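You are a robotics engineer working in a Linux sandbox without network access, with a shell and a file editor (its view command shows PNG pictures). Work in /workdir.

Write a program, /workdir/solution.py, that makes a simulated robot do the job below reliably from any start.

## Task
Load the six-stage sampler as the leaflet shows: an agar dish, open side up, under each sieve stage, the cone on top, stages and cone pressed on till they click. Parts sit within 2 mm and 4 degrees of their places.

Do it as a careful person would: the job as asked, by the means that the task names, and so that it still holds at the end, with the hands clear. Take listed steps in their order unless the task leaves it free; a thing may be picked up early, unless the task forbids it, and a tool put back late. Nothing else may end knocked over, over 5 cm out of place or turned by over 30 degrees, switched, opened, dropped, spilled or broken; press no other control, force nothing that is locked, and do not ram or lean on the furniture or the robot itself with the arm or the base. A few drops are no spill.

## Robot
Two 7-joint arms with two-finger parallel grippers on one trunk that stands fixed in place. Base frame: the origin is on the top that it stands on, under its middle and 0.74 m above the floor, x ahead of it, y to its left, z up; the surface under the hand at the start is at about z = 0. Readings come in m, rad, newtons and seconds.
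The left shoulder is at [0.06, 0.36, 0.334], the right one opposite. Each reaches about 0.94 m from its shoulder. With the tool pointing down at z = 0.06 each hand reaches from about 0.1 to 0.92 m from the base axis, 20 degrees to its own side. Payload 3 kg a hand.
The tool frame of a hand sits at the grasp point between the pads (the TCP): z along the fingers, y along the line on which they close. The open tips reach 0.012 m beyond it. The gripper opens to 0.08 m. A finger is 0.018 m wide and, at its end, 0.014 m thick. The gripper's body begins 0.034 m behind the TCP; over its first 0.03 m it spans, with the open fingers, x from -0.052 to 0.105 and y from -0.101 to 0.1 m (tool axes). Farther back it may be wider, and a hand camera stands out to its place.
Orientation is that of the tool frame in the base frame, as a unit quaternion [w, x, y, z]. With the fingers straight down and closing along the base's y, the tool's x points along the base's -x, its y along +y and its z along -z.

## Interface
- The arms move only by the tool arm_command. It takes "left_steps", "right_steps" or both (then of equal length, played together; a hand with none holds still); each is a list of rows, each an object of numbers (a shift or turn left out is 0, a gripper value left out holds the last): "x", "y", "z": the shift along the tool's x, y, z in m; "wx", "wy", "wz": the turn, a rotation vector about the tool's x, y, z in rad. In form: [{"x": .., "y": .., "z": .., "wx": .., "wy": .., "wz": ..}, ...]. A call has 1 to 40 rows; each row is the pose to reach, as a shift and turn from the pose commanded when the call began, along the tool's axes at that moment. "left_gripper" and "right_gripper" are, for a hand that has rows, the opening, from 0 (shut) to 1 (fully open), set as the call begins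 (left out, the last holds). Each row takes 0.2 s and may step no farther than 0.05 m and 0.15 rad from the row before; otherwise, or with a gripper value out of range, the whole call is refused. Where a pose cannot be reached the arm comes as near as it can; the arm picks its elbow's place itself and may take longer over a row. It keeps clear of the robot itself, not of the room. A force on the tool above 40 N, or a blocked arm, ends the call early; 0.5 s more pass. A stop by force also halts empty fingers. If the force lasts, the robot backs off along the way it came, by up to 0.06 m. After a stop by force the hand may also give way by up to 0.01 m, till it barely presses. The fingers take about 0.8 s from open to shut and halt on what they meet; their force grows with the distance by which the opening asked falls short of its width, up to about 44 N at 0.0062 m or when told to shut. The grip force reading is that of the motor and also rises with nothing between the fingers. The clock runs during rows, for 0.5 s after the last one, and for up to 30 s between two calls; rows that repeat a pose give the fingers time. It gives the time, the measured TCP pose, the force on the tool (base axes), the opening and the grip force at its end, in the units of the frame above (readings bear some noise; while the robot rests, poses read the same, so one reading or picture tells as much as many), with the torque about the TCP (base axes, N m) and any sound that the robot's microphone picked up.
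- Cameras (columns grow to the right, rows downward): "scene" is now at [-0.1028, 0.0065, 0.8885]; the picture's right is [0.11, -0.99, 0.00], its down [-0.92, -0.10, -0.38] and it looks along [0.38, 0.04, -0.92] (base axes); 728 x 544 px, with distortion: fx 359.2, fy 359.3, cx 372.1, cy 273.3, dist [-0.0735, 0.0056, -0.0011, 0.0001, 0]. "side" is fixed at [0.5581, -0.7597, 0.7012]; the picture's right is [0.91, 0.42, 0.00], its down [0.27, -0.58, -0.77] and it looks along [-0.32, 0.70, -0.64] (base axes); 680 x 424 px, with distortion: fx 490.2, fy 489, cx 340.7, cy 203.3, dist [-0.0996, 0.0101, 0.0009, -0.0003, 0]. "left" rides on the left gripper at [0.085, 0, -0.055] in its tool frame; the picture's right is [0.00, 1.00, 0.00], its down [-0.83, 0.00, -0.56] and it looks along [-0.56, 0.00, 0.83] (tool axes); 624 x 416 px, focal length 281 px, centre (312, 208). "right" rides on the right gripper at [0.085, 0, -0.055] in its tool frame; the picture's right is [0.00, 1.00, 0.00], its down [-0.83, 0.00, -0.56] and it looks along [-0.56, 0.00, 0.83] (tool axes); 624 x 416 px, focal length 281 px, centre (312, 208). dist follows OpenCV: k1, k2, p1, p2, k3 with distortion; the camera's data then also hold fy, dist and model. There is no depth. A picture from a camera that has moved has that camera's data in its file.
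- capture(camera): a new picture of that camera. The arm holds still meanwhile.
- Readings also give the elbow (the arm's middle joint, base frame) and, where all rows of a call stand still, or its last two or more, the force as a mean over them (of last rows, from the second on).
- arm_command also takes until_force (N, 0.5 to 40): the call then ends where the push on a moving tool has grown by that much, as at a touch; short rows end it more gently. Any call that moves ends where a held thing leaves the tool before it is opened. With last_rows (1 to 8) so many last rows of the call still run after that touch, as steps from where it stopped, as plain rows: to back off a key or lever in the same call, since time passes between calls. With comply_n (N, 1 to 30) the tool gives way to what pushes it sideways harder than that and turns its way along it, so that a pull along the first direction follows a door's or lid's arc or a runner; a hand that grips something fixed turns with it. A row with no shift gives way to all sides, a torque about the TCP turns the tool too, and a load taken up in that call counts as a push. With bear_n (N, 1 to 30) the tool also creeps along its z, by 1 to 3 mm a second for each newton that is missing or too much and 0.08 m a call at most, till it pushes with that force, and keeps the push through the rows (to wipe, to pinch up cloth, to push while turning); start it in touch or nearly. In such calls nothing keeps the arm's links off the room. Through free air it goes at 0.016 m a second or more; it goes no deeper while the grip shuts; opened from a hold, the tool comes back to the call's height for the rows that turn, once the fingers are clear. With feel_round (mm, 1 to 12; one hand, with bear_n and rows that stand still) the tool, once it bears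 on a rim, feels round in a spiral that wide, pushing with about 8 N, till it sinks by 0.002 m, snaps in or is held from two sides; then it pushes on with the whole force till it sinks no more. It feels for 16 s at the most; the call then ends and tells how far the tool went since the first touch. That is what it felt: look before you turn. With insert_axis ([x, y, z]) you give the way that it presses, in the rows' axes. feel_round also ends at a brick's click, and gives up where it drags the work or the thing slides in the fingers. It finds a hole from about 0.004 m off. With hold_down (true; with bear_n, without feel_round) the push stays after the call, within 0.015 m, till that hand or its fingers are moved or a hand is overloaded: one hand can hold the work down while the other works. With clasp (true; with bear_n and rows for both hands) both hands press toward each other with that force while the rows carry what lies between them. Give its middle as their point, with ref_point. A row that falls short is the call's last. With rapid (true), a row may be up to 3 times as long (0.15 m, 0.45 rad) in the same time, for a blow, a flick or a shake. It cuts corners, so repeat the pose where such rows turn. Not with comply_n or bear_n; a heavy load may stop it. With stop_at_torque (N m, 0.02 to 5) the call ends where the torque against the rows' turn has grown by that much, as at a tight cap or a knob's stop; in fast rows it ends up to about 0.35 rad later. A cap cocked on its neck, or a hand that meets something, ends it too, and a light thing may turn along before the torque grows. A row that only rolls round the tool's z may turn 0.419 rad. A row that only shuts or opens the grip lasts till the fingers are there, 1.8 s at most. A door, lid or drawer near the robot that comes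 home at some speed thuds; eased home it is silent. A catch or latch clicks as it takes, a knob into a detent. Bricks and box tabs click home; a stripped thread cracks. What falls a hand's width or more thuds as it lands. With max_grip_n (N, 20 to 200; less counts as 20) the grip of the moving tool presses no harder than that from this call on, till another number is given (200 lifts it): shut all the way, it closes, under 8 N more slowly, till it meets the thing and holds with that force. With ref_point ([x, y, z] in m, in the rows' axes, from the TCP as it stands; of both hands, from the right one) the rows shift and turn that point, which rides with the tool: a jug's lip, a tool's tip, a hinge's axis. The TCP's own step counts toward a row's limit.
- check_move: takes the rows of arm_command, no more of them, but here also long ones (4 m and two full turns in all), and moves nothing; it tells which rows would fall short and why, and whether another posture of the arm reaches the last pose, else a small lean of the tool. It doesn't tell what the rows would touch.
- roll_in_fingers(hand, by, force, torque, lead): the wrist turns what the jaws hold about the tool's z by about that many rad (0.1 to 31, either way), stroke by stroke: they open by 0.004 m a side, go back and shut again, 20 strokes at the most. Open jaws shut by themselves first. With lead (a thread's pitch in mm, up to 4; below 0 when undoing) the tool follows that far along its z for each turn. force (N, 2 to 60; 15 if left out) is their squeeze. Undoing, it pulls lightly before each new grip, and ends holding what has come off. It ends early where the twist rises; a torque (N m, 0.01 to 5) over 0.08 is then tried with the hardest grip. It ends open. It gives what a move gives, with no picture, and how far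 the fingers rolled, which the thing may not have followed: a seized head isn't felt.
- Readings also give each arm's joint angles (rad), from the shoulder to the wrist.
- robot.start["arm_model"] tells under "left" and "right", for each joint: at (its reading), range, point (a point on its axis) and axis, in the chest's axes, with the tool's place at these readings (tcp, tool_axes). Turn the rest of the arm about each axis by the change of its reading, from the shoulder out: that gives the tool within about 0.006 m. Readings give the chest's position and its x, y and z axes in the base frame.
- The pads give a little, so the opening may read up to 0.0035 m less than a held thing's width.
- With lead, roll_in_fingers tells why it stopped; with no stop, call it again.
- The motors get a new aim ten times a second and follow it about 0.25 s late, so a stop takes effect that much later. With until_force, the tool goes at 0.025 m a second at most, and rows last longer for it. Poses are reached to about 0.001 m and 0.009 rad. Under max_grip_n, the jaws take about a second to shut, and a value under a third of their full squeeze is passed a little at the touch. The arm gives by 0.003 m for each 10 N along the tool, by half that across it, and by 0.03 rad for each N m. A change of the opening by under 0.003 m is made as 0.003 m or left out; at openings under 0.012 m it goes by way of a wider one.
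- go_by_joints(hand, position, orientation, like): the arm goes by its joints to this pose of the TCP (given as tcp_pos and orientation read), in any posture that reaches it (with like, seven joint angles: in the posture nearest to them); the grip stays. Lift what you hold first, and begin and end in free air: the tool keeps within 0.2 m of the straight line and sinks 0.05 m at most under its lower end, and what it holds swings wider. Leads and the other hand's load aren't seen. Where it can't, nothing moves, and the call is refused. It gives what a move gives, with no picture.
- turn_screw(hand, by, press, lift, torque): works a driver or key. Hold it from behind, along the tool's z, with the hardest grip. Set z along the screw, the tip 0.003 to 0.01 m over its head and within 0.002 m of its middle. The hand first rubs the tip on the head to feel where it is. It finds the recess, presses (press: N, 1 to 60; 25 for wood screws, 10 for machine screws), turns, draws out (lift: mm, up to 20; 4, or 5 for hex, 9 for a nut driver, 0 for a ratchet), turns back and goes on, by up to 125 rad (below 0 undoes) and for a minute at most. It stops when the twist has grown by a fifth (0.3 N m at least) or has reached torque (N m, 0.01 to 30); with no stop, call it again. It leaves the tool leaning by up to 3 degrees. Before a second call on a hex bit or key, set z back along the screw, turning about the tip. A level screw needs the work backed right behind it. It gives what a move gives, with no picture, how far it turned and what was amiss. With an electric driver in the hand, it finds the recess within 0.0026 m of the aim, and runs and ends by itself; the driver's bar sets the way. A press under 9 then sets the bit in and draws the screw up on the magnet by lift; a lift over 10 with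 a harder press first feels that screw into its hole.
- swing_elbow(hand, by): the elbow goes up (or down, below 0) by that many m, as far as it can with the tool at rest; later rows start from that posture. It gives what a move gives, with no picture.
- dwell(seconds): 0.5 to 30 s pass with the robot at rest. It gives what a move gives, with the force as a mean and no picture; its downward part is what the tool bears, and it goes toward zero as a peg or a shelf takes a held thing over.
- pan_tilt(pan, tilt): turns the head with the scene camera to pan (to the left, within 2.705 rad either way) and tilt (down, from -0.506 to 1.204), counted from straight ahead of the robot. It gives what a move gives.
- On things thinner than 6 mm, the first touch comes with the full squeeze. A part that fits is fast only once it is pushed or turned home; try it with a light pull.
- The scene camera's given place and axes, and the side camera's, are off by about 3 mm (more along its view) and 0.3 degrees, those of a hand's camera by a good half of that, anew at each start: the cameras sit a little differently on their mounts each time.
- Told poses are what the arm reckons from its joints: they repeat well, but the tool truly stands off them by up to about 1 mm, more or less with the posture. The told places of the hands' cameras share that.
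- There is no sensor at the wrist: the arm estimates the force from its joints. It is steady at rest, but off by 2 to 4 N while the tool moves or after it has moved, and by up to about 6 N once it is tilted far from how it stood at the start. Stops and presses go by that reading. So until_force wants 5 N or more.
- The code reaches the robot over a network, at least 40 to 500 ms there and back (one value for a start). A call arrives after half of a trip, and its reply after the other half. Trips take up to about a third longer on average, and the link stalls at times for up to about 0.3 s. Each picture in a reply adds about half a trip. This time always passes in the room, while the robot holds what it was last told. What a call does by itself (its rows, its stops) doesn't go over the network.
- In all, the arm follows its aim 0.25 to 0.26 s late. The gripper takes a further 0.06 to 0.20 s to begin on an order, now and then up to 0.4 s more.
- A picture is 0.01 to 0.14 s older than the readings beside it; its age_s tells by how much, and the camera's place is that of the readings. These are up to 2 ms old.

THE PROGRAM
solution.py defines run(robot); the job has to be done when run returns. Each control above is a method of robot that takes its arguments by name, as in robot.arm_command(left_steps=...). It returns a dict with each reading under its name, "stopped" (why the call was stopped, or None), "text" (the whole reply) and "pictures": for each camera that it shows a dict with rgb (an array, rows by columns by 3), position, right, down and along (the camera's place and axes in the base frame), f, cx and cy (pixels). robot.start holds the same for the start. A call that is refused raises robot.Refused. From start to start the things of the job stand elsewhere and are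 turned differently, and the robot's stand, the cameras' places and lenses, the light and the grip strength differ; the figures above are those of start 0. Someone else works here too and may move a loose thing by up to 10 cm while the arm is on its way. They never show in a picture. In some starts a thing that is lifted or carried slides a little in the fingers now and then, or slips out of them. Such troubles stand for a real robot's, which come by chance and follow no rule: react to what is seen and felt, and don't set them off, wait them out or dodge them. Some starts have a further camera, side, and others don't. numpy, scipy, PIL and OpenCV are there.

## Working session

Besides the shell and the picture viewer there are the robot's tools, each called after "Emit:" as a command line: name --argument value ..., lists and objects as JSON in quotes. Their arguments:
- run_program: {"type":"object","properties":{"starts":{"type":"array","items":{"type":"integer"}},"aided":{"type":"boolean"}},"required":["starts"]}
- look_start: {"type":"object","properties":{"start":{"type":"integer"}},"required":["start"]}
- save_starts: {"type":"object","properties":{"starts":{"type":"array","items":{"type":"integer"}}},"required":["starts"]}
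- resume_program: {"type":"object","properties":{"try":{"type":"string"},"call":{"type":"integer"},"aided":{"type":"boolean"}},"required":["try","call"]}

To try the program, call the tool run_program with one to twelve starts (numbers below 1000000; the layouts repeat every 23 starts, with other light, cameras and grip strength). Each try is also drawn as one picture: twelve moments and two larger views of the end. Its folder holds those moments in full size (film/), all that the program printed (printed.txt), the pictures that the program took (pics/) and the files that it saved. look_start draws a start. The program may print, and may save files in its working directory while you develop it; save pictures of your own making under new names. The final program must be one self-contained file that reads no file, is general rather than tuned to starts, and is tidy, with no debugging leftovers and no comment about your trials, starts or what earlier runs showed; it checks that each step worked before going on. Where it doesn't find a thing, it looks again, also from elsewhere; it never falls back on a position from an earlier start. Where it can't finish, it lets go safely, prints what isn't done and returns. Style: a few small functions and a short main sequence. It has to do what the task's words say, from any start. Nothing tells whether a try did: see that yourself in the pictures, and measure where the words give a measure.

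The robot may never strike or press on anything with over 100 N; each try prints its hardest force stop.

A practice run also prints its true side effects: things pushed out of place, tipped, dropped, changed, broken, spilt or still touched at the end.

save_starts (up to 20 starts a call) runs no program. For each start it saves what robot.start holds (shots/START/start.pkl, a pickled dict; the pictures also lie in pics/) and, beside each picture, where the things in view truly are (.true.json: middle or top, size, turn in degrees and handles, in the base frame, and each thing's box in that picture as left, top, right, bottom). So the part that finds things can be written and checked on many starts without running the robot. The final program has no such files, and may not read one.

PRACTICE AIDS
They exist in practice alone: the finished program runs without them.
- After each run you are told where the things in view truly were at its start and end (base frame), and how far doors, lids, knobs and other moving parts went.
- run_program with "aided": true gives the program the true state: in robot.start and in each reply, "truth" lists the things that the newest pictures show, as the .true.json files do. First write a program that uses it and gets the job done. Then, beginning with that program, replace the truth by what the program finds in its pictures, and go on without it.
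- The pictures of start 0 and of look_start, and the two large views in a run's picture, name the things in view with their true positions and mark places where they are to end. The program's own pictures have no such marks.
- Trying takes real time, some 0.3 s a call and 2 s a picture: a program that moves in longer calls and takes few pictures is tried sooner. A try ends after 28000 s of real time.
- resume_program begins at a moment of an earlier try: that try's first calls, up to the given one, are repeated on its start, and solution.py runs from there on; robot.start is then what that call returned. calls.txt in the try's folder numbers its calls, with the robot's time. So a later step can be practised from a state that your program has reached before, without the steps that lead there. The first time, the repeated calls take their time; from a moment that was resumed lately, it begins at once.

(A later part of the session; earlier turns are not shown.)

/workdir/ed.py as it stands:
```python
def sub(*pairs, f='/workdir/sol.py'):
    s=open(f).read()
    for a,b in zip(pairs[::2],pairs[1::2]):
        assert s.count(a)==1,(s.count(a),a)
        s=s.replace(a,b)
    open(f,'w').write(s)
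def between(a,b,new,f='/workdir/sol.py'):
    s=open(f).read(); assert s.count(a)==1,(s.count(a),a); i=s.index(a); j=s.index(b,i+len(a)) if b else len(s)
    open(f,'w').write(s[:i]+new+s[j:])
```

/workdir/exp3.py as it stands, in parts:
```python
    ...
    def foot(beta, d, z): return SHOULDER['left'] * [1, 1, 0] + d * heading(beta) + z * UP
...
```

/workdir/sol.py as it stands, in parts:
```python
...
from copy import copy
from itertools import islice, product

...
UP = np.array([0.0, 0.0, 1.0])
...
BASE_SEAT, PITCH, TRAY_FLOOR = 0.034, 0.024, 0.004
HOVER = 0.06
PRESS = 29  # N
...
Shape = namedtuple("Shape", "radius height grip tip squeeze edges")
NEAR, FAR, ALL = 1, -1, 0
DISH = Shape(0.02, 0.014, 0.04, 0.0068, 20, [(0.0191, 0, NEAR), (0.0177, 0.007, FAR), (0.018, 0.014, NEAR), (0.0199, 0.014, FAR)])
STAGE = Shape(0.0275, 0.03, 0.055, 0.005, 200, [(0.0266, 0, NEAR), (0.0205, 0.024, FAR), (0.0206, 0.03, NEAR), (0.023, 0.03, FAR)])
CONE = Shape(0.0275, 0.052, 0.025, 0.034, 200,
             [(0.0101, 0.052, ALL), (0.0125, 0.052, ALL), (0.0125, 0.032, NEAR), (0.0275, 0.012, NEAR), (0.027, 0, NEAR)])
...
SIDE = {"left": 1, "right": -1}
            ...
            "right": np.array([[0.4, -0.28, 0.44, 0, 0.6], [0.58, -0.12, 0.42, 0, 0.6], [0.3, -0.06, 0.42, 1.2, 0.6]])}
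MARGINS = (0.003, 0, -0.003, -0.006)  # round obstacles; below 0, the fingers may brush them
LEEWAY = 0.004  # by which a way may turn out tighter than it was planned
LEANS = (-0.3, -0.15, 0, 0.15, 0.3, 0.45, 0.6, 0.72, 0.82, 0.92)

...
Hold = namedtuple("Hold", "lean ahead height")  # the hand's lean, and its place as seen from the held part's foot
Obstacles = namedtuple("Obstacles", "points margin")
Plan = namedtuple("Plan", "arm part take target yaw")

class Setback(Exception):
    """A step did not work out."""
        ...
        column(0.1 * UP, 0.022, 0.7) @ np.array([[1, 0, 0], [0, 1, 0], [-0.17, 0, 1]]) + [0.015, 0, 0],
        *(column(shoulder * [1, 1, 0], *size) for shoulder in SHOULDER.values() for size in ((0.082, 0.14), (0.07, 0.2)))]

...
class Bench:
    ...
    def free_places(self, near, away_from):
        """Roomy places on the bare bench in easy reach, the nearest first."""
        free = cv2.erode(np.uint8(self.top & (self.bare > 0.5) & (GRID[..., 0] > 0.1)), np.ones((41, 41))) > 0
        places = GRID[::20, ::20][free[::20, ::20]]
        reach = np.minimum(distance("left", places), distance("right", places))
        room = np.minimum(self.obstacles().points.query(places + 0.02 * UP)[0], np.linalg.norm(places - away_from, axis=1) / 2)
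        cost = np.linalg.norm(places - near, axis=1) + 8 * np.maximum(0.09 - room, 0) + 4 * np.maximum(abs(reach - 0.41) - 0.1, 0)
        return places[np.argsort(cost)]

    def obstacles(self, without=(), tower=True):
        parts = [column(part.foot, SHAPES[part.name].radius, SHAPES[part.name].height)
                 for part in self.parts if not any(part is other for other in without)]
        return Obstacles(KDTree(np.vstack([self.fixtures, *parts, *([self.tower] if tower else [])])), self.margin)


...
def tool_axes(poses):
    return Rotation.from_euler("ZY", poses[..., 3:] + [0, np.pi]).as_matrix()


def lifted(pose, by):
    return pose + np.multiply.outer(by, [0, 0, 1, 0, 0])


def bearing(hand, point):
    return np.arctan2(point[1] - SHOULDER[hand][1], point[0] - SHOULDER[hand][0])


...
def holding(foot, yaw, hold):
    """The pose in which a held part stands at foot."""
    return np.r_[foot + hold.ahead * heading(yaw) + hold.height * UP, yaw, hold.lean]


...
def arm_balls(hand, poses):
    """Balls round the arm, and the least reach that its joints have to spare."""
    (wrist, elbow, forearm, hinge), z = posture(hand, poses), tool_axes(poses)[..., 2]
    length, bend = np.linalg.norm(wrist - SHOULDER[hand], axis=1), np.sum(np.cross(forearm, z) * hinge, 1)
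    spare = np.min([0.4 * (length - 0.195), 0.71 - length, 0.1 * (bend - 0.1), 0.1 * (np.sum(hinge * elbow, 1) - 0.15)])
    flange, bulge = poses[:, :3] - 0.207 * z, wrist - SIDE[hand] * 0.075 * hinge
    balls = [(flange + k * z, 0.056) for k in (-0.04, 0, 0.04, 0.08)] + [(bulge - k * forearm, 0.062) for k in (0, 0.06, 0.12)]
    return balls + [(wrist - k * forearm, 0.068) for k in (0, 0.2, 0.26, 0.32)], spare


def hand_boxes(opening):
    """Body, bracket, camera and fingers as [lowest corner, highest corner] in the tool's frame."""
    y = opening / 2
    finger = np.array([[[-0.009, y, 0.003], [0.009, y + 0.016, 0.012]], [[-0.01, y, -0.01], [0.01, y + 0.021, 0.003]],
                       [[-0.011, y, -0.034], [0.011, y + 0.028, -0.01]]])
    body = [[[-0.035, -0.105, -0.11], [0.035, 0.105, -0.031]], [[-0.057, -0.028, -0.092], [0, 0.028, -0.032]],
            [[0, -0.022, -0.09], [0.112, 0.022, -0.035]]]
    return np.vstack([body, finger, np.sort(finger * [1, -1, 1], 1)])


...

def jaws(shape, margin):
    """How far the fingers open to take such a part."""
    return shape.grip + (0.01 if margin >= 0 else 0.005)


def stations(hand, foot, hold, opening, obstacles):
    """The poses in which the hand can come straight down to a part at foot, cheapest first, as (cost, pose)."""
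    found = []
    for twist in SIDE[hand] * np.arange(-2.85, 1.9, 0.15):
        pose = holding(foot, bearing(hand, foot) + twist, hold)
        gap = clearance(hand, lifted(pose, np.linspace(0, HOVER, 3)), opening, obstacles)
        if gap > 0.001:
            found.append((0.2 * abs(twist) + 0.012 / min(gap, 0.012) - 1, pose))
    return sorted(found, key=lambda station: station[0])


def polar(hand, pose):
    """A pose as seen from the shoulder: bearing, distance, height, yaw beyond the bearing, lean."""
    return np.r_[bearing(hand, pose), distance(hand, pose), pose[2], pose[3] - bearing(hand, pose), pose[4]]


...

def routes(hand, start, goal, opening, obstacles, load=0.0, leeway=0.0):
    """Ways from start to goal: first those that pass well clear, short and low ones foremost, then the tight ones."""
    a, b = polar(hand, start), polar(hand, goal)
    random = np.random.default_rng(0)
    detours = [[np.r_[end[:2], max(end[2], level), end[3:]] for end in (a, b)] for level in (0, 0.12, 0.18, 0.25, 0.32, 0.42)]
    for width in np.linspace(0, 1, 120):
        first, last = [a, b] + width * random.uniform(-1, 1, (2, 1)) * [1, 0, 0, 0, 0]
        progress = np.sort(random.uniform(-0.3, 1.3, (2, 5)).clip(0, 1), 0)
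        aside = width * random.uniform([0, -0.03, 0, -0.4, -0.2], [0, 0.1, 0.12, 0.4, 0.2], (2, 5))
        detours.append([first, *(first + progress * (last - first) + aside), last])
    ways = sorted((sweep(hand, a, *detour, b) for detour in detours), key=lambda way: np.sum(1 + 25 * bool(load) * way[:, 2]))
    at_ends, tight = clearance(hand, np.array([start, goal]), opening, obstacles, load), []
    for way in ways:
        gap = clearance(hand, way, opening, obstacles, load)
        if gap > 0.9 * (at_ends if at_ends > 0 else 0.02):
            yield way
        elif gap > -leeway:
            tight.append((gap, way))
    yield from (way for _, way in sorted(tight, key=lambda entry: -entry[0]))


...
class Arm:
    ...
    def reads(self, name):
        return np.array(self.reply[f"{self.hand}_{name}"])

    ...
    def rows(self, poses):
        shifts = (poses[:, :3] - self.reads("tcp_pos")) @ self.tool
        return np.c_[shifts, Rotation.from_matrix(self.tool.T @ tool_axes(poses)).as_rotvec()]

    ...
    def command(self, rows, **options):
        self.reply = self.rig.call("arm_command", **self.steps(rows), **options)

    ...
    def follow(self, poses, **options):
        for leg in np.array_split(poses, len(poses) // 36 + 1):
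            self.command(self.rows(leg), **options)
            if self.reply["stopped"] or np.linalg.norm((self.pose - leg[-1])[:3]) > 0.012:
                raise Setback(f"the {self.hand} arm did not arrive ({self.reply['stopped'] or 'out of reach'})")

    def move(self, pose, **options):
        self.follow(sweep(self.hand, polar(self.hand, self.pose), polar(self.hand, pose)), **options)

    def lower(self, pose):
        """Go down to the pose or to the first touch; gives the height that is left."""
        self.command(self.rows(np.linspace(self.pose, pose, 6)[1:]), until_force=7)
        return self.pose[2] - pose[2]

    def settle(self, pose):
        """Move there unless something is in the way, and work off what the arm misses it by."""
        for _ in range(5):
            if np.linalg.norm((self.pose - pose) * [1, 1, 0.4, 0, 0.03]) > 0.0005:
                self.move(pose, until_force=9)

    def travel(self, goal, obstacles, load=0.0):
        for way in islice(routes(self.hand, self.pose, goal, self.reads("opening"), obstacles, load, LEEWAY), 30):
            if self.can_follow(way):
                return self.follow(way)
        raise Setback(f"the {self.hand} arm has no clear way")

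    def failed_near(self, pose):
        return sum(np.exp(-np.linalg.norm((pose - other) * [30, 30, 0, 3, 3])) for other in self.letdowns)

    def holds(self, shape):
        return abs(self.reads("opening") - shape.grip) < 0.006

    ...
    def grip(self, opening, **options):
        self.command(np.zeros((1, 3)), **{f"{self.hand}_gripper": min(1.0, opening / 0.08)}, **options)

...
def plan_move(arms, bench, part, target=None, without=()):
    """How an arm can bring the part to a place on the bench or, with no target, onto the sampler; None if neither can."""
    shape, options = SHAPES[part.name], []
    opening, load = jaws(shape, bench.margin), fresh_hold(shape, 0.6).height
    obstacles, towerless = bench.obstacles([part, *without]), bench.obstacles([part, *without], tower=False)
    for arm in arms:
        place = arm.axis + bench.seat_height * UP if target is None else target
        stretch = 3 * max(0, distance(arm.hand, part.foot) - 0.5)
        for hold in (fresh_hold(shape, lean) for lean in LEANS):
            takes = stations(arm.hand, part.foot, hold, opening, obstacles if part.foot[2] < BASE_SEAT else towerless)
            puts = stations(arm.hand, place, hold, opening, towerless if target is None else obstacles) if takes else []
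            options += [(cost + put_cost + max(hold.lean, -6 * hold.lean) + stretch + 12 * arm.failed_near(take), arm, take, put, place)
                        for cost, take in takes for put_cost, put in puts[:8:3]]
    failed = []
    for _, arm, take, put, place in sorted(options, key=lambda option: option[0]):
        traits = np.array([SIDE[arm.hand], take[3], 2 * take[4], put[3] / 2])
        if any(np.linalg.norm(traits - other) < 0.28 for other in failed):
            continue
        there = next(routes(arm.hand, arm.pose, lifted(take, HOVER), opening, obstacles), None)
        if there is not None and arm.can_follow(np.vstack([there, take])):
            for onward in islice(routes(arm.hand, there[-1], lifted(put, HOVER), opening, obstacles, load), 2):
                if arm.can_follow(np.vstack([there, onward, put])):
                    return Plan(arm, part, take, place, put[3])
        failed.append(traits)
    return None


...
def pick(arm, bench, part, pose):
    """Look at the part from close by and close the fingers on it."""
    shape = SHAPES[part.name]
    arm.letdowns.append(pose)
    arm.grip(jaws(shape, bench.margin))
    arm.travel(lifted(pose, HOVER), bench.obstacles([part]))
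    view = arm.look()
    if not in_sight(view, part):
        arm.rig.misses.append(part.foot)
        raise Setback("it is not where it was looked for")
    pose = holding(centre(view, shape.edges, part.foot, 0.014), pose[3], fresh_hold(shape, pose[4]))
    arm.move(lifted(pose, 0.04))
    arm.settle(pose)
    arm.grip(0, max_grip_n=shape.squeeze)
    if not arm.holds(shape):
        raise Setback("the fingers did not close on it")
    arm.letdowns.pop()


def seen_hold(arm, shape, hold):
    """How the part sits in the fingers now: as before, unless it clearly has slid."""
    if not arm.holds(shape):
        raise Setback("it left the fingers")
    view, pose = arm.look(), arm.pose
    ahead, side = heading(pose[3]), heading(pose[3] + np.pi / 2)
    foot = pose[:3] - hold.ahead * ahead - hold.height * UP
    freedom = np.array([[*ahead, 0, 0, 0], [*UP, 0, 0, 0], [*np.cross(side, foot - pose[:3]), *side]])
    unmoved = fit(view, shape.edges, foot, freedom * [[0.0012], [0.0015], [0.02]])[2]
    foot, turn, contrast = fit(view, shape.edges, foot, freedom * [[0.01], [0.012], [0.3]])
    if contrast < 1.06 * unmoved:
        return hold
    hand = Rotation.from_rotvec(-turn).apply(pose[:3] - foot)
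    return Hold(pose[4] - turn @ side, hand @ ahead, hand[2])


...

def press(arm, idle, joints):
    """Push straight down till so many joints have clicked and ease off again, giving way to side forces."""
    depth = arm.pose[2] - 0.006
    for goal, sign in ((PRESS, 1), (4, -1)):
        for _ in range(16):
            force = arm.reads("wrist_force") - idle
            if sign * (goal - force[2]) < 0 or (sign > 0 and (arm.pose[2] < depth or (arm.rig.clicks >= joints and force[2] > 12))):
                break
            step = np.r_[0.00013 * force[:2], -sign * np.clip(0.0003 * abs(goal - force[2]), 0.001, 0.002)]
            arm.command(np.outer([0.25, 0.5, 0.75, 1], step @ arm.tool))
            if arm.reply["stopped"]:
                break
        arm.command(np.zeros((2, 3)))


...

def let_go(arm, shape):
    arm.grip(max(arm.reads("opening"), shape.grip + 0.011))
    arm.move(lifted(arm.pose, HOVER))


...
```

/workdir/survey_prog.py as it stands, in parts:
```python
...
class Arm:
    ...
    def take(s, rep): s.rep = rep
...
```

```bash
cd /workdir && cat dbg.py; cat ed.py; cat off.py; cat t.py; cat showfits.py; ls; ls runs
```

```text
# ================= development only
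import pickle as _pk
_LOG = []
np.set_printoptions(precision=2, suppress=True, linewidth=200)
_fit, _run = fit, run
_S = {}
def fit(view, edges, foot, freedom, *a, **k):
    r = _fit(view, edges, foot, freedom, *a, **k)
    import sys
    f = sys._getframe(1); who = f.f_code.co_name
    if who == 'centre': who = f.f_back.f_code.co_name
    if who not in ('find_parts',):
        t = view.picture.get('truth'); e = ''
        if t and who != 'calibrate':
            t = min(t, key=lambda t: np.linalg.norm(np.array(t['centre']) - r[0] - [0, 0, t['size'][2] / 2]) + 0.02 * (abs(t['size'][2] - max(x[1] for x in edges)) > 0.007))
            e = f"true-fit {(np.array([*t['centre'][:2], t['foot_top_z'][0]]) - r[0]) * 1000} tilt {t['tilt']}"
        print(f"  fit {who} pic{view.picture.get('n')} d{(r[0] - foot) * 1000} turn {np.degrees(np.linalg.norm(r[1])):.1f} sc {r[2]:.2f} {e}")
        p = {k: v for k, v in view.picture.items() if k != 'rgb'}
        _LOG.append(dict(who=who, pic=p, png=cv2.imencode('.png', view.picture['rgb'])[1], eye=view.eye, edges=edges, foot=foot, freedom=freedom, out=r))
    return r
class _Spy:
    def __init__(s, r): s.r = r; s.n = 0
    def __getattr__(s, k):
        f = getattr(s.r, k)
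        if k in ('start', 'Refused'): return f
        def g(**a):
            rep = f(**a); s.n += 1
            if k == 'capture':
                for p in rep['pictures'].values(): p['truth'] = rep.get('truth'); p['n'] = s.n
            if k == 'check_move' and 'short' in rep['text']: print('  check', rep['text'][:130])
            if k != 'arm_command' and rep.get('heard'): print('HEARD in', k, rep['heard'])
            if k == 'go_by_joints': print(f"  j{s.n} t{rep['time_s']}", np.array(rep[a['hand'] + '_joint angles']), rep['stopped'] or '')
            if k == 'arm_command':
                h = 'left' if 'left_steps' in a else 'right'; F = np.array(rep[h + '_wrist_force'])
                if rep['stopped'] or rep.get('heard') or np.linalg.norm(F) > 7 or a.get(h + '_gripper') == 0:
                    print(f"  c{s.n} t{rep['time_s']} {h} {np.array(rep[h + '_tcp_pos']) * 1000} F{F} o{rep[h + '_opening']} q3 {rep[h + '_joint angles'][2]}", (rep['stopped'] or '')[11:85], '|', rep.get('heard') or '')
            return rep
        return g
def _wrap(name, show):
    f = globals()[name]
    def g(*a, **k):
        try: r = f(*a, **k)
        except Setback as e: print('!!', name, e); raise
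        t = show(a, r)
        if t: print(name, t)
        return r
    globals()[name] = g
_wrap('calibrate', lambda a, r: f"{a[0].hand} mount {a[0].mount * 1000} axis {a[0].axis * 1000}")
_wrap('plan_move', lambda a, r: f"{a[2].name} {a[2].foot * 1000} " + (f"{r.arm.hand} twist {r.take[3] - bearing(r.arm.hand, r.take):.2f} lean {r.take[4]} to {r.target * 1000}" if r else 'NONE'))
_wrap('seen_hold', lambda a, r: r is not a[2] and f"SLID {(np.array(r) - a[2]) * [57.3, 1000, 1000]}")
_wrap('plan_room', lambda a, r: f"for {a[2].name}: {r and r.part.name}")
def run(robot):
    try:
        _run(_Spy(robot))
        T = {tuple(t['centre']): t for c in ('scene', 'left', 'right') for t in robot.capture(camera=c).get('truth') or []}.values()
        P = [t for t in T if t['name'][-4:] in ('tage', 'cone', 'dish')]
        print('END', [(t['name'][-4], round((t['foot_top_z'][0] - .034) * 1000 + 12) % 24 - 12, t['tilt']) for t in P if t['tilt'] > 1 or round((t['foot_top_z'][0] - .034) * 1000) % 24], len(P), P and np.ptp([t['centre'][:2] for t in P], axis=0) * 1000)
    finally: _pk.dump(_LOG, open('fits.pkl', 'wb'))
import builtins as _b, io as _io
_OUT = _io.StringIO()
def print(*a): _b.print(*a, file=_OUT)
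_run2 = run
def run(robot):
    try: _run2(robot)
    finally:
        t = _OUT.getvalue(); open('log.txt', 'w').write(t)
        _b.print('\n'.join(l[:150] for l in t.splitlines() if not l.startswith(('  ', 'plan_move', 'calibrate', '!!')))[-700:])
def sub(*pairs, f='/workdir/sol.py'):
    s=open(f).read()
    for a,b in zip(pairs[::2],pairs[1::2]):
        assert s.count(a)==1,(s.count(a),a)
        s=s.replace(a,b)
    open(f,'w').write(s)
def between(a,b,new,f='/workdir/sol.py'):
    s=open(f).read(); assert s.count(a)==1,(s.count(a),a); i=s.index(a); j=s.index(b,i+len(a)) if b else len(s)
    open(f,'w').write(s[:i]+new+s[j:])
from data import survey, things, load, topview, mont, save, pickle
from sol import *
import sol, time
np.set_printoptions(precision=2,suppress=True,linewidth=200)
def truth(s):
    return [({'dish':'dish','cone':'cone','tage':'stage'}[t['name'][-4:]],np.array([*t['centre'][:2],t['foot_top_z'][0]])) for t in things(s) if t['name'][-4:] in ('dish','cone','tage')]
if __name__=='__main__':
  B=pickle.load(open('bases.pkl','rb')); out={}
  for s in range(23):
    t0=time.time(); V=[View(p) for p in survey(s)]; b=Bench(V,0); T=truth(s); out[s]=b
    e=sorted((round(1000*min(np.linalg.norm(p.foot-c) for k,c in T if k==('stage' if p.name in STAGES else p.name))),p.name) for p in b.parts)
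    tr=[np.array(t['centre'][:2]) for t in things(s) if t['name']=='dish tray']; lf=[np.array(t['centre'][:2]) for t in things(s) if t['name']=='leaflet']
    print(s,len(b.parts),e[6][0],e[-2:],'axis',((b.axis[:2]-B[s][:2])*1000).round(),'tray',[((GRID[b.tray>0].mean(0)[:2]-c)*1000).round() for c in tr],'leaf',((b.fixtures[-len(LEAFLET[0]):].mean(0)[:2]-lf[0])*1000).round(),round(time.time()-t0,1))
  pickle.dump(out,open('/tmp/benches.pkl','wb'))
from off import *
import sys
B=pickle.load(open('/tmp/benches.pkl','rb'))
class A:
    def __init__(s,h): s.hand=h; s.pose=LOOKOUTS[h][0]
    def can_follow(s,p): return True
    def failed_near(s,p): return 0
arms=[A('left'),A('right')]
for s in [int(a) for a in sys.argv[1:]] or range(23):
    b=B[s]; line=''; t0=time.time()
    for a in arms: a.axis=b.axis
    for it in range(8):
        cramped = (part for part in b.parts if not plan_move(arms, b.at_turn_of(part), part))
        r = next(filter(None, (plan_room(arms, b, part) for part in cramped)), None)
        if not r: break
        p=r.part; b.parts=[q for q in b.parts if q is not p]+[Part(p.name,r.target)]; line+=f'<{r.arm.hand[0]}{r.take[4]*10:.0f} {p.name} {p.foot[:2]}->{r.target[:2]}>'
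    for k,name in enumerate(ORDER):
      b.loaded=k
      for it in range(5):
        ps=sorted((p for p in b.parts if p.name==name),key=lambda p:np.linalg.norm(p.foot-b.axis))
        b.margin=MARGINS[0]
        try: r=plan_anyhow(arms,b,ps)
        except Setback: r=None
        p=r.part if r else ps[0]
        if r:
            g=b.margin+clearance(r.arm.hand,r.take[None],jaws(SHAPES[p.name],b.margin),b.obstacles([p]))
            line+=f' {r.arm.hand[0]}{r.take[4]*10:.0f}'+(f'(g{g*1000:.0f})' if g<0.005 else '')
        else: line+=f' NONE[{name} {p.foot[:2]}]'
        b.parts=[q for q in b.parts if q is not p]
        if not r or r.target[2]>0.02: break
        b.parts.append(Part(p.name,r.target)); line+=f'[{p.name} {p.foot[:2]}->{r.target[:2]}]'
    print(s,line,round(time.time()-t0))
import sys, glob
from off import *
def entries(d):
    L=pickle.load(open(glob.glob(f'runs/{d}/fits.pkl')[0],'rb'))
    for e in L:
        e['pic']['rgb']=cv2.imdecode(e['png'],1)
    return L
def view(e):
    v=View(e['pic']); v.eye=e['eye']; return v
def draw(v,edges,origin,rot=np.zeros(3),size=300,half=0.04,txt=''):
    mid=origin+np.mean([e[1] for e in edges])*UP
    c=v.project(mid); h=v.picture['f']*half/((mid-v.eye)@v.axes[2]); k=size/(2*h)
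    M=np.array([[k,0,size/2-k*c[0]],[0,k,size/2-k*c[1]]]); im=cv2.warpAffine(v.picture['rgb'],M,(size,size),flags=cv2.INTER_CUBIC)
    P=outline(v,edges,origin)[0]
    for u in v.project(origin+Rotation.from_rotvec(rot).apply(P)): cv2.circle(im,tuple(np.round((M[:,:2]@u+M[:,2])*8).astype(int).tolist()),6,(255,0,0),-1,cv2.LINE_AA,3)
    cv2.putText(im,txt,(2,14),0,0.5,(0,255,0),1)
    return im
def show(L,cols=6,size=300):
    save(mont([draw(view(e),e['edges'],e['out'][0],e['out'][1],size,0.03 if max(x[1] for x in e['edges'])<0.02 else 0.04,f"{e['who']} {e['pic']['n']}") for e in L],cols))
if __name__=='__main__':
    L=entries(sys.argv[1]); n=[int(a) for a in sys.argv[2:]]
    show([e for e in L if (e['pic']['n'] in n if n else e['who']!='calibrate')])
def pic(d,n):
    import json
    f=glob.glob(f'runs/{d}/pics/{n:03d}_*.png')[0]; p=json.load(open(f[:-3]+'json')); p['rgb']=cv2.imread(f)[...,::-1].copy(); return p
def overlay(b,p):
    v=View(p); im=p['rgb'].copy()
    for u in v.project(b.fixtures[b.fixtures[:,2]<0.1][::3]): cv2.circle(im,tuple(np.int32(u).tolist()),0,(255,0,0),-1)
    for q in b.parts: cv2.putText(im,q.name[:3],tuple(np.int32(v.project(q.foot)).tolist()),0,0.4,(0,255,0),1)
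    return im
a1.py
a2.py
a3.py
a4.py
a5.py
a6.py
a7.py
a8.py
a9.py
acc.npy
b1.py
b2.py
b3.py
b4.py
b5.py
b6.py
b7.py
b8.py
bases.pkl
cal3.pkl
cmp1.py
cmp2.py
cmp3.py
cmp4.py
data.py
dbg.py
e1.py
ed.py
edge.py
exp1.py
exp2.py
exp3.py
exp4.py
exp5.py
fit1.py
geo.py
head.py
kin.py
mont.py
off.py
ov1.py
ov2.py
p1.py
pics
runs
see.py
shots
showfits.py
sol.py
sol_v1.py
sol_v2.py
solution.py
start0
survey_prog.py
t.py
t2.py
v
003_start3
004_start3
005_start0
006_start7
007_start23
007_start24
007_start25
007_start26
007_start27
007_start28
007_start29
007_start30
007_start31
007_start32
007_start33
007_start34
008_start35
008_start36
008_start37
008_start38
008_start39
008_start40
008_start41
008_start42
008_start43
008_start44
008_start45
009_start12
010_start9
011_start11
011_start15
011_start18
011_start2
011_start6
011_start9
012_start18
013_start18
014_start0
014_start2
014_start22
014_start5
014_start6
014_start9
015_start5
016_start5
017_start2
018_start2
019_start0
019_start11
019_start2
019_start22
019_start5
019_start6
020_start0
021_start22
022_start22
023_start22
024_start22
025_start22
026_start22
```

```bash
cd /workdir && cat exp5.py; cat data.py; cat b2.py; cat b8.py; ls start0/pics shots | head -60
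```

```text
np.set_printoptions(precision=1, suppress=True, linewidth=200)
def run(robot):
    rig = Rig(robot); L, R = rig.arms; idle = np.array([-0.7, -1.2, -2.0]); out = []
    def step(dz, n=4, give=0.00013):
        F = L.reads('wrist_force') - idle
        L.command(np.outer(np.arange(1, n + 1) / n, np.r_[give * F[:2], dz] @ L.tool)); F = L.reads('wrist_force') - idle
        h = L.reply.get('heard')
        out.append(f"{L.pose[2]*1000-225:.1f}/{F[2]:.0f}" + (f"[{h} {F[0]:.0f},{F[1]:.0f}]" if h else ''))
        return F[2]
    def go(v, w=(0, 0, 0), n=5):
        L.command(np.outer(np.r_[np.arange(1, n + 1) / n, 1, 1, 1], np.r_[np.array(v) / 1000 @ L.tool, np.array(w) @ L.tool])); F = L.reads('wrist_force') - idle
        out.append(f"{(L.pose[:3] * 1000 - [187, 20, 225]).round(1).tolist()}F{F.round().astype(int).tolist()}".replace(' ', '') + (f"<{L.reply['heard']}>" if L.reply.get('heard') else ''))
    for name, axis in (('x', (1, 0, 0)), ('y', (0, 1, 0))):
        out.append('\n' + name)
        for s in (1, 1, -1, -1, -1, -1, 1, 1): go(0.9 * s * np.array(axis))
    for name, axis in (('wx', (1, 0, 0)), ('wy', (0, 1, 0)), ('wz', (0, 0, 4))):
        out.append('\n' + name)
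        for s in (1, -2, 1): go((0, 0, 0), 0.02 * s * np.array(axis))
    out.append(f'={rig.clicks}')
    open('log.txt', 'w').write(' '.join(out))
import pickle, glob, json, numpy as np, cv2
from mont import mont, load
from geo import *
def survey(s):
    pics,_,_=pickle.load(open(glob.glob(f'/workdir/runs/00[78]_start{23+s%23}/survey.pkl')[0],'rb'))
    return [p for c,p,t in pics[:3]]
def things(s):
    T={}
    L=[json.load(open(f))['things'] for f in glob.glob(f'/workdir/shots/{s%23}/pics/*.true.json')]
    L.sort(key=len,reverse=True)
    for l in L:
        for t in l: T.setdefault(tuple(t['centre']),t)
    return list(T.values())
def save(im,n='a'): cv2.imwrite(f'/workdir/v/{n}.png',np.ascontiguousarray(im[...,::-1]) if im.ndim==3 else im)
import pickle,re,sys
from sol import *
P=pickle.load(open('runs/018_start2/probe.pkl','rb'))
for ci in range(4):
  for hand in SIDE:
    print(ci,hand,'   tw -2.0 .. 2.8; # ok, r route only, a another posture, t take fails(no posture), x none')
    for lean in LEANS:
        s=[' ']*25
        for h,c,l,tw,poses,t in P:
            if (h,c,l)==(hand,ci,lean):
                k=round((tw+2)/0.2)
                if 'every' in t: s[k]='#'
                else:
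                    rows=[int(x) for x in re.search(r'row ([\d, ]+) \(',t)[1].split(',')]
                    s[k]='r' if rows[-1]<len(poses) else 'a' if 'another posture' in t else 't' if len(rows)==1 else 'x'
        print(f'{lean:.2f} |'+''.join(s[:10])+':'+''.join(s[10:])+'|')
from showfits import *
E=[]
for d in ('019_start22','019_start6','019_start0','019_start5','014_start9','019_start11'):
    E+=[e for e in entries(d) if e['who']=='seen_hold' and abs(max(x[1] for x in e['edges'])-.03)<1e-4][1::2]
print(len(E))
base=STAGE.edges
V=[view(e) for e in E]
for v in V: v.masks=None
for extra in ([],[(0.0275,0.021,FAR)],[(0.0275,0.0225,FAR)],[(0.0272,0.0235,FAR)]):
    R=[]
    for e,v in zip(E,V):
        ahead=unit(e['freedom'][0,:3]); side=np.cross(UP,ahead); lean=abs(np.arccos(v.axes[2]@ahead)-0.977)
        a=fit(v,base+extra,e['foot'],e['freedom']*[[.12],[.125],[.0667]]); f,t,sc=fit(v,base+extra,e['foot'],e['freedom'])
        R.append([lean,(f-e['foot'])@ahead*1000,(f-e['foot'])[2]*1000,np.degrees(t@side),sc,sc/a[2]])
    R=np.array(R); print(extra,R.mean(0),R.std(0),'max ratio',np.sort(R[:,5])[-4:], 'turns',np.sort(abs(R[:,3]))[-6:])
shots:
0
1
10
11
12
13
14
15
16
17
18
19
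2
20
21
22
3
4
5
6
7
8
9

start0/pics:
000_left.json
000_left.png
000_right.json
000_right.png
000_scene.json
000_scene.png
000_side.json
000_side.png
```

View /workdir/start0/pics/000_scene.png

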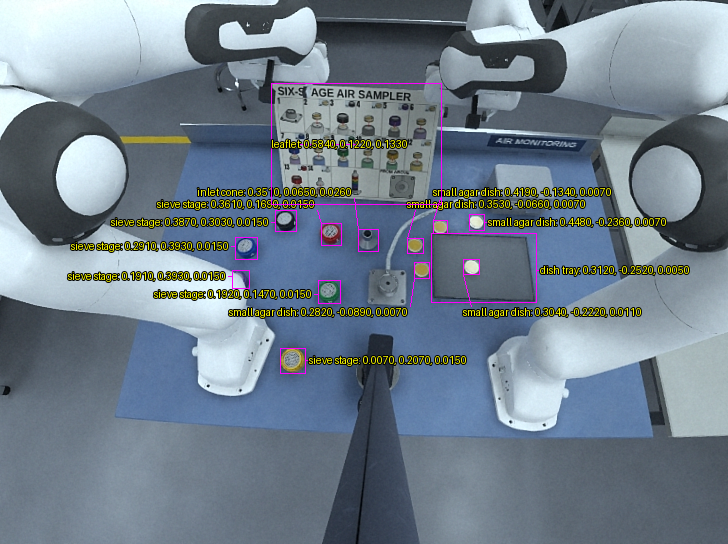

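```bash
cd /workdir && cp sol.py sol_v3.py && cat > e2.py <<'EOF'
from ed import *
sub('from itertools import islice, product','from itertools import groupby, islice, product',
'MARGINS = (0.003, 0, -0.003, -0.006)  # round obstacles; below 0, the fingers may brush them\nLEEWAY = 0.004  # by which a way may turn out tighter than it was planned\n',
'MARGINS = (0.005, 0.002, -0.002, -0.006)  # kept at a part; below 0, the backs of the fingers may brush its neighbours\nLEEWAY = 0.004  # kept on a planned way, which may turn out tighter by twice that\n',
'Obstacles = namedtuple("Obstacles", "points margin")\n','',
'''        return Obstacles(KDTree(np.vstack([self.fixtures, *parts, *([self.tower] if tower else [])])), self.margin)''',
'''        return KDTree(np.vstack([self.fixtures, *parts, *([self.tower] if tower else [])]))''',
'self.obstacles().points.query','self.obstacles().query',
'((0.082, 0.14), (0.07, 0.2))','((0.085, 0.13), (0.072, 0.2))',
'''[(flange + k * z, 0.056) for k in (-0.04, 0, 0.04, 0.08)] + [(bulge - k * forearm, 0.062) for k in (0, 0.06, 0.12)]
    return balls +''','''[(flange + k * z, radius) for k, radius in ((-0.04, 0.054), (0, 0.054), (0.04, 0.046), (0.08, 0.046))]
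    balls += [(bulge - k * forearm, 0.062) for k in (0, 0.06, 0.12)]
    return balls +''',
'''STAGE = Shape(0.0275, 0.03, 0.055, 0.005, 200, [(0.0266, 0, NEAR), (0.0205, 0.024, FAR), (0.0206, 0.03, NEAR), (0.023, 0.03, FAR)])''',
'''STAGE = Shape(0.0275, 0.03, 0.055, 0.005, 200,
              [(0.0266, 0, NEAR), (0.0272, 0.0235, FAR), (0.0205, 0.024, FAR), (0.0206, 0.03, NEAR), (0.023, 0.03, FAR)])''',
'if contrast < 1.06 * unmoved:','if contrast < (1.06 + 0.5 * abs(turn @ side)) * unmoved:',
'2 * take[4], put[3] / 2','3 * take[4], put[3] / 2',
'obstacles if part.foot[2] < BASE_SEAT else towerless)','obstacles if part.foot[2] < BASE_SEAT else towerless, bench.margin)',
'towerless if target is None else obstacles) if takes','towerless if target is None else obstacles, bench.margin) if takes',
)
between('def hand_boxes(','def jaws(','''def hand_boxes(hand, opening):
    """Body, bracket, camera, wrist handle and fingers as [lowest corner, highest corner] in the tool's frame."""
    y = opening / 2
    finger = np.array([[[-0.009, y, 0.003], [0.009, y + 0.016, 0.012]], [[-0.01, y, -0.01], [0.01, y + 0.021, 0.003]],
                       [[-0.011, y, -0.034], [0.011, y + 0.028, -0.01]]])
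    body = [[[-0.027, -0.103, -0.1], [0.027, 0.103, -0.032]], [[-0.054, -0.021, -0.09], [0, 0.021, -0.033]],
            [[0, -0.017, -0.085], [0.108, 0.017, -0.034]], [[-0.03, 0, -0.152], [0.03, 0.09 * SIDE[hand], -0.1]]]
    return np.sort(np.vstack([body, finger, finger * [1, -1, 1]]), 1)


def clearance(hand, poses, opening, obstacles, load=0.0):
    """The least gap that arm, hand and a load hanging so deep keep; below 0 also if a pose is out of reach."""
    balls, spare = arm_balls(hand, poses)
    balls += [(poses[:, :3] + (0.018 - load) * UP, 0.042)] if load else []
    gap = min(0.022, spare, *(obstacles.query(middle, distance_upper_bound=0.1)[0].min() - radius for middle, radius in balls))
    low, high = hand_boxes(hand, opening).transpose(1, 0, 2)
    for pose, tool in zip(poses, tool_axes(poses)):
        if gap > -LEEWAY:
            near = obstacles.data[obstacles.query_ball_point(pose[:3] - 0.065 * tool[:, 2], 0.14)]
            beyond = abs(((near - pose[:3]) @ tool)[:, None] - (low + high) / 2) - (high - low) / 2
            gap = (np.linalg.norm(beyond.clip(0), axis=-1) + beyond.max(-1).clip(None, 0)).min(initial=gap)
    return gap


''')
between('def stations(','def polar(','''def stations(hand, foot, hold, opening, obstacles, margin=MARGINS[0]):
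    """The poses in which the hand can come straight down to a part at foot, cheapest first, as (cost, pose)."""
    found = []
    for twist in SIDE[hand] * np.arange(-2.85, 1.9, 0.15 if margin > 0 else 0.075):
        pose = holding(foot, bearing(hand, foot) + twist, hold)
        gap = clearance(hand, lifted(pose, [0, HOVER / 2]), opening + 2 * min(margin, 0), obstacles) - max(margin, 0)
        if gap > 0 and clearance(hand, lifted(pose, [HOVER]), opening, obstacles) > LEEWAY:
            found.append((0.2 * abs(twist) + 0.013 / min(gap + 0.001, 0.013) - 1, pose))
    return sorted(found, key=lambda station: station[0])


''')
sub('def routes(hand, start, goal, opening, obstacles, load=0.0, leeway=0.0):','def routes(hand, start, goal, opening, obstacles, load=0.0, least=LEEWAY):',
'''        gap = clearance(hand, way, opening, obstacles, load)
''','''        gap = clearance(hand, np.vstack([way, (way + [start, *way[:-1]]) / 2]), opening, obstacles, load)
''','elif gap > -leeway:','elif gap > least:',
'''        self.command(self.rows(np.linspace(self.pose, pose, 6)[1:]), until_force=7)''',
'''        count = int(np.clip((self.pose[2] - pose[2]) / 0.002, 5, 40))
        self.command(self.rows(np.linspace(self.pose, pose, count + 1)[1:]), until_force=7)''',
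'''    arm.move(lifted(pose, 0.04))
    arm.settle(pose)
''','''    arm.settle(lifted(pose, 0.03))
    if arm.lower(pose) > 0.003:
        raise Setback("the hand met something on its way down")
    arm.settle(pose)
''')
between('    def travel(','    def failed_near(','''    def travel(self, goal, obstacles, load=0.0):
        """Go by a clear way; where it is tight, slowly and ready to stop at a touch."""
        room = self.reads("opening"), obstacles, load
        way = next(filter(self.can_follow, islice(routes(self.hand, self.pose, goal, *room, -LEEWAY), 30)), None)
        if way is None:
            raise Setback(f"the {self.hand} arm has no clear way")
        gaps = [clearance(self.hand, np.linspace(a, b, 4), *room) for a, b in zip([self.pose, *way], way)]
        for tight, stretch in groupby(range(len(way)), lambda k: gaps[k] < 0.01):
            self.follow(way[list(stretch)], **{"until_force": 12} if tight else {})

''')
between('def press(','def let_go(','''def creep(arm, idle, by):
    """A small step up or down that gives way to side forces; gives the push after it."""
    force = arm.reads("wrist_force") - idle
    arm.command(np.outer([0.25, 0.5, 0.75, 1], np.r_[0.0002 * force[:2], by] @ arm.tool))
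    return arm.reads("wrist_force")[2] - idle[2]


def press(arm, idle, joints):
    """Push straight down till so many joints have clicked, or else hard for a while, and ease off again."""
    floor = arm.pose[2] - 0.009
    for _ in range(16):
        push = creep(arm, idle, -0.0015)
        if arm.rig.clicks >= joints or push > PRESS or arm.pose[2] < floor or arm.reply["stopped"]:
            break
    arm.command(np.zeros((1 if arm.rig.clicks >= joints else 15, 3)))
    for _ in range(16):
        if push > 1.5:
            push = creep(arm, idle, np.clip(0.0003 * push, 0.0007, 0.002))


def fasten(arm, shape, idle, joints):
    """Press till the part has clicked and stays so. A joint that pops open below takes again once it was parted a little."""
    for _ in range(9):
        press(arm, idle, joints)
        if arm.rig.clicks >= joints:
            arm.grip(shape.grip + 0.011)
            if arm.rig.clicks >= joints:
                return
            arm.grip(0, max_grip_n=shape.squeeze)
        creep(arm, idle, 0.0028)
    press(arm, idle, joints)


''')
EOF
python e2.py && sed -i 's/g=b.margin+clearance/g=clearance/' t.py && time python off.py | tail -5 && time python t.py 5 2; cat runs/025_start22/log.txt | head -c 3000
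```

```text
18 13 2 [(3, 'purple'), (9, 'dish')] axis [-3. -4.] tray [array([4., 1.])] leaf [ 2. -1.] 4.8
19 13 2 [(3, 'green'), (4, 'red')] axis [-7.  0.] tray [] leaf [-2. -2.] 4.7
20 13 3 [(6, 'dish'), (6, 'red')] axis [-1. -1.] tray [array([-3.,  0.])] leaf [-2. -3.] 4.7
21 13 4 [(6, 'dish'), (7, 'purple')] axis [-3. -6.] tray [array([0., 3.])] leaf [-4.  6.] 4.7
22 13 3 [(4, 'dish'), (4, 'green')] axis [-3. -4.] tray [array([-2., -4.])] leaf [-0. -4.] 4.5
5  l4 l2 r2 l2 r9 l2 r0 l3 r0 l3 l-3(g-2) l6 l2 72
2  l3 l4 r3 l9 l3 l3 r0 l3 l4 l3 r2 l8 l2 28

UP 0.2/7 0.4/4 2.2/0 2.9/-1 1!DOWN 1.3/2 1.3/6 1.4/10 1.3/15 1.2/19 0.2/23 0.2/27 0.2/33 =0 
UP 0.2/29 0.2/23 0.3/16 0.3/12 0.3/6 0.3/3 0.5/-1 2.6/-1 1!DOWN 1.7/1 1.5/7 1.5/10 1.4/16 1.3/20 0.0/21[pop -1,2] 0.0/27[snap 0,4] -0.1/30 =0 
UP -0.1/26 0.0/23 0.0/16 0.3/13 0.3/7 0.5/4 1.6/-1 2.8/-2 1!DOWN 1.3/1 1.2/6 1.2/9 1.1/16 1.0/19 0.1/20[snap -0,1] 0.1/26 0.0/30[pop -2,3] =0 
UP 0.0/26 0.0/22 0.1/16 0.1/12 0.1/6 0.3/4 1.6/0 2.7/-0 1!DOWN 1.5/2 1.2/6 1.2/10 1.2/13 1.0/19 -0.1/24[snap -1,2] -0.2/27[pop -2,3] -0.2/30 =0 
UP -0.2/26 -0.2/23 -0.2/17 -0.2/14 0.2/7 0.3/4 1.5/0 2.4/0 1!DOWN 1.3/2 1.3/7 1.2/10 1.1/17 1.0/20 0.1/20 0.1/27 0.1/31 =0 
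UP 0.1/26 0.1/22 0.1/16 0.1/13 0.2/7 0.1/3 1.4/-0 2.7/-1 1!DOWN 1.5/0 1.4/6 1.2/10 1.1/16 0.9/19 0.0/22[pop, pop -2,2] -0.2/27[snap -2,3] -0.2/33 =-1 
UP -0.1/26[snap -1,2] 0.0/23 0.0/16 0.1/13 0.3/7 0.3/4 0.4/-0 2.8/-0 1!DOWN 1.5/2 1.3/7 1.3/11 1.1/17 1.1/20 0.0/23[snap -1,-0] 0.0/27[pop, pop -2,2] -0.1/34 =-1 
UP 0.0/30[snap -1,2] 0.1/22 0.1/20 0.1/13 0.1/10 0.3/4 0.3/-0 1.8/0 4.1/0 1!DOWN 1.9/-0 1.5/2 1.4/7 1.3/14 0.9/17 1.2/20 -0.2/24[pop -1,3] -0.2/28 -0.2/35 =-1
real	1m53.987s
user	1m52.924s
sys	0m1.461s

real	1m39.871s
user	1m39.978s
sys	0m0.073s
```

```bash
cd /workdir && for d in 019_start0 019_start6 019_start22 019_start5 014_start9; do echo $d; grep -E "snap|pop" runs/$d/log.txt | awk '{$1=$1};1' | sed -E 's/ o0.* \|/ /; s/\[[0-9. -]* ([0-9.]+) ?\] F/z\1 F/' | cut -c1-80 | tr '\n' ';' | cut -c1-1600; echo; done
```

```text
019_start0
c175 t245.3 left z52.8 F[-5.8 3.8 17.4]  snap;c273 t387.8 left z84.6 F[-3.3 5.7 16.6]  snap;c334 t480.4 left z101.5 F[-3.9 5. 16.6]  snap, pop;c335 t481.9 left z101.5 F[-1.4 6.5 22.4]  snap;c444 t631.4 right z122.1 F[-1. -3.7 19.2]  snap, pop;c445 t632.9 right z122.1 F[-1.6 -3.9 24.3]  snap;c510 t732.0 left z149.6 F[-2. 6.4 20.6]  snap;c568 t817.9 left z172.7 F[ 0.3 4.8 22.1]  snap;c645 t921.6 left z225. F[ 0.1 1.9 11.6]  snap, pop;c646 t923.2 left z225. F[-0.8 3.8 16.7]  snap;

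019_start6
c131 t208.7 left z53.4 F[-3.4 2. 18.9]  snap;c267 t399.0 left z78.1 F[-3.9 3. 19.9]  snap;c330 t501.4 left z100.3 F[ 0.1 3.8 17.8]  snap;c400 t615.0 right z121.2 F[-1.1 -3.6 21.6]  snap;c459 t712.5 left z150.8 F[-4.3 0.5 10.7]  pop;c460 t714.3 left z149.5 F[-3.8 3.1 13.4]  snap, snap, pop;c461 t716.1 left z149.5 F[-3.5 3.1 16.3]  snap;c524 t823.4 right z172.1 F[-0.8 -7.2 22.9]  snap, pop;c525 t825.2 right z172.1 F[-1.1 -5.2 24.4]  snap;c566 t892.3 left z223.8 F[-2. 3.3 19.7]  snap;

019_start22
c143 t163.2 right z52. F[-3.9 -4.4 18.5]  snap;c206 t246.1 left z77.9 F[-3.1 5.5 23.7]  snap;c277 t334.2 left z100.6 F[-0.8 3.5 15.5]  snap;c341 t415.1 left z125.9 F[-2.3 2.6 13.5]  snap, pop;c342 t416.5 left z125.6 F[-2.3 2.9 18.1]  snap;c415 t517.2 left z149.1 F[-3.3 2. 22.9]  snap;c489 t613.0 right z171.2 F[-1.4 -2.3 18.2]  snap;c529 t661.8 left z228.5 F[-2.2 1. 14.7]  pop;c530 t663.2 left z228.4 F[-0.6 1. 18.1]  snap;c531 t664.6 left z227.3 F[-1.9 2.3 22.5]  snap, pop;

019_start5
c148 t155.8 left z52.7 F[0.7 0.8 6.7]  snap;c210 t236.3 left z76. F[-1.7 -1.1 8.4]  snap;c273 t317.7 left z100.1 F[-1.2 1.4 12.5]  snap;c333 t399.0 left z124.9 F[-1.2 4. 14.4]  snap, pop;c334 t400.5 left z124.8 F[-3.7 2.2 19.8]  snap;c393 t479.9 left z149.2 F[ 0.9 1.6 16.7]  snap;

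014_start9
c117 t148.8 left z52.3 F[-3.4 5.2 26.4] o0.0547 q3 0.042 snap;c178 t220.5 left z77.6 F[-5.7 3.1 20.1] o0.0539 q3 0.012 snap;c245 t299.1 left z98.9 F[-3. 5. 24.1] o0.0549 q3 -0.089 snap;c311 t372.0 left z125.9 F[-2.1 0.9 16.7] o0.0541 q3 -0.098 snap;c312 t372.9 left z125.7 F[-3.2 4.9 26.1] o0.0541 q3 -0.096 pop, pop;c313 t373.9 left z125.6 F[-4.1 3.4 29.4] o0.0541 q3 -0.096 snap, snap;c382 t447.2 left z148.2 F[-3. 3.1 20.8] o0.0547 q3 -0.164 snap;c442 t515.8 right z181. F[-0.8 -0.8 20.9] o0.0541 q3 0.639 snap;c484 t561.2 right z224.6 F[-2.4 -0.1 15.7] o0.0242 q3 0.764 snap;
```

```bash
cd /workdir && cat sol.py dbg.py > solution.py && python -c "import solution"
```

```text
(no output)
```

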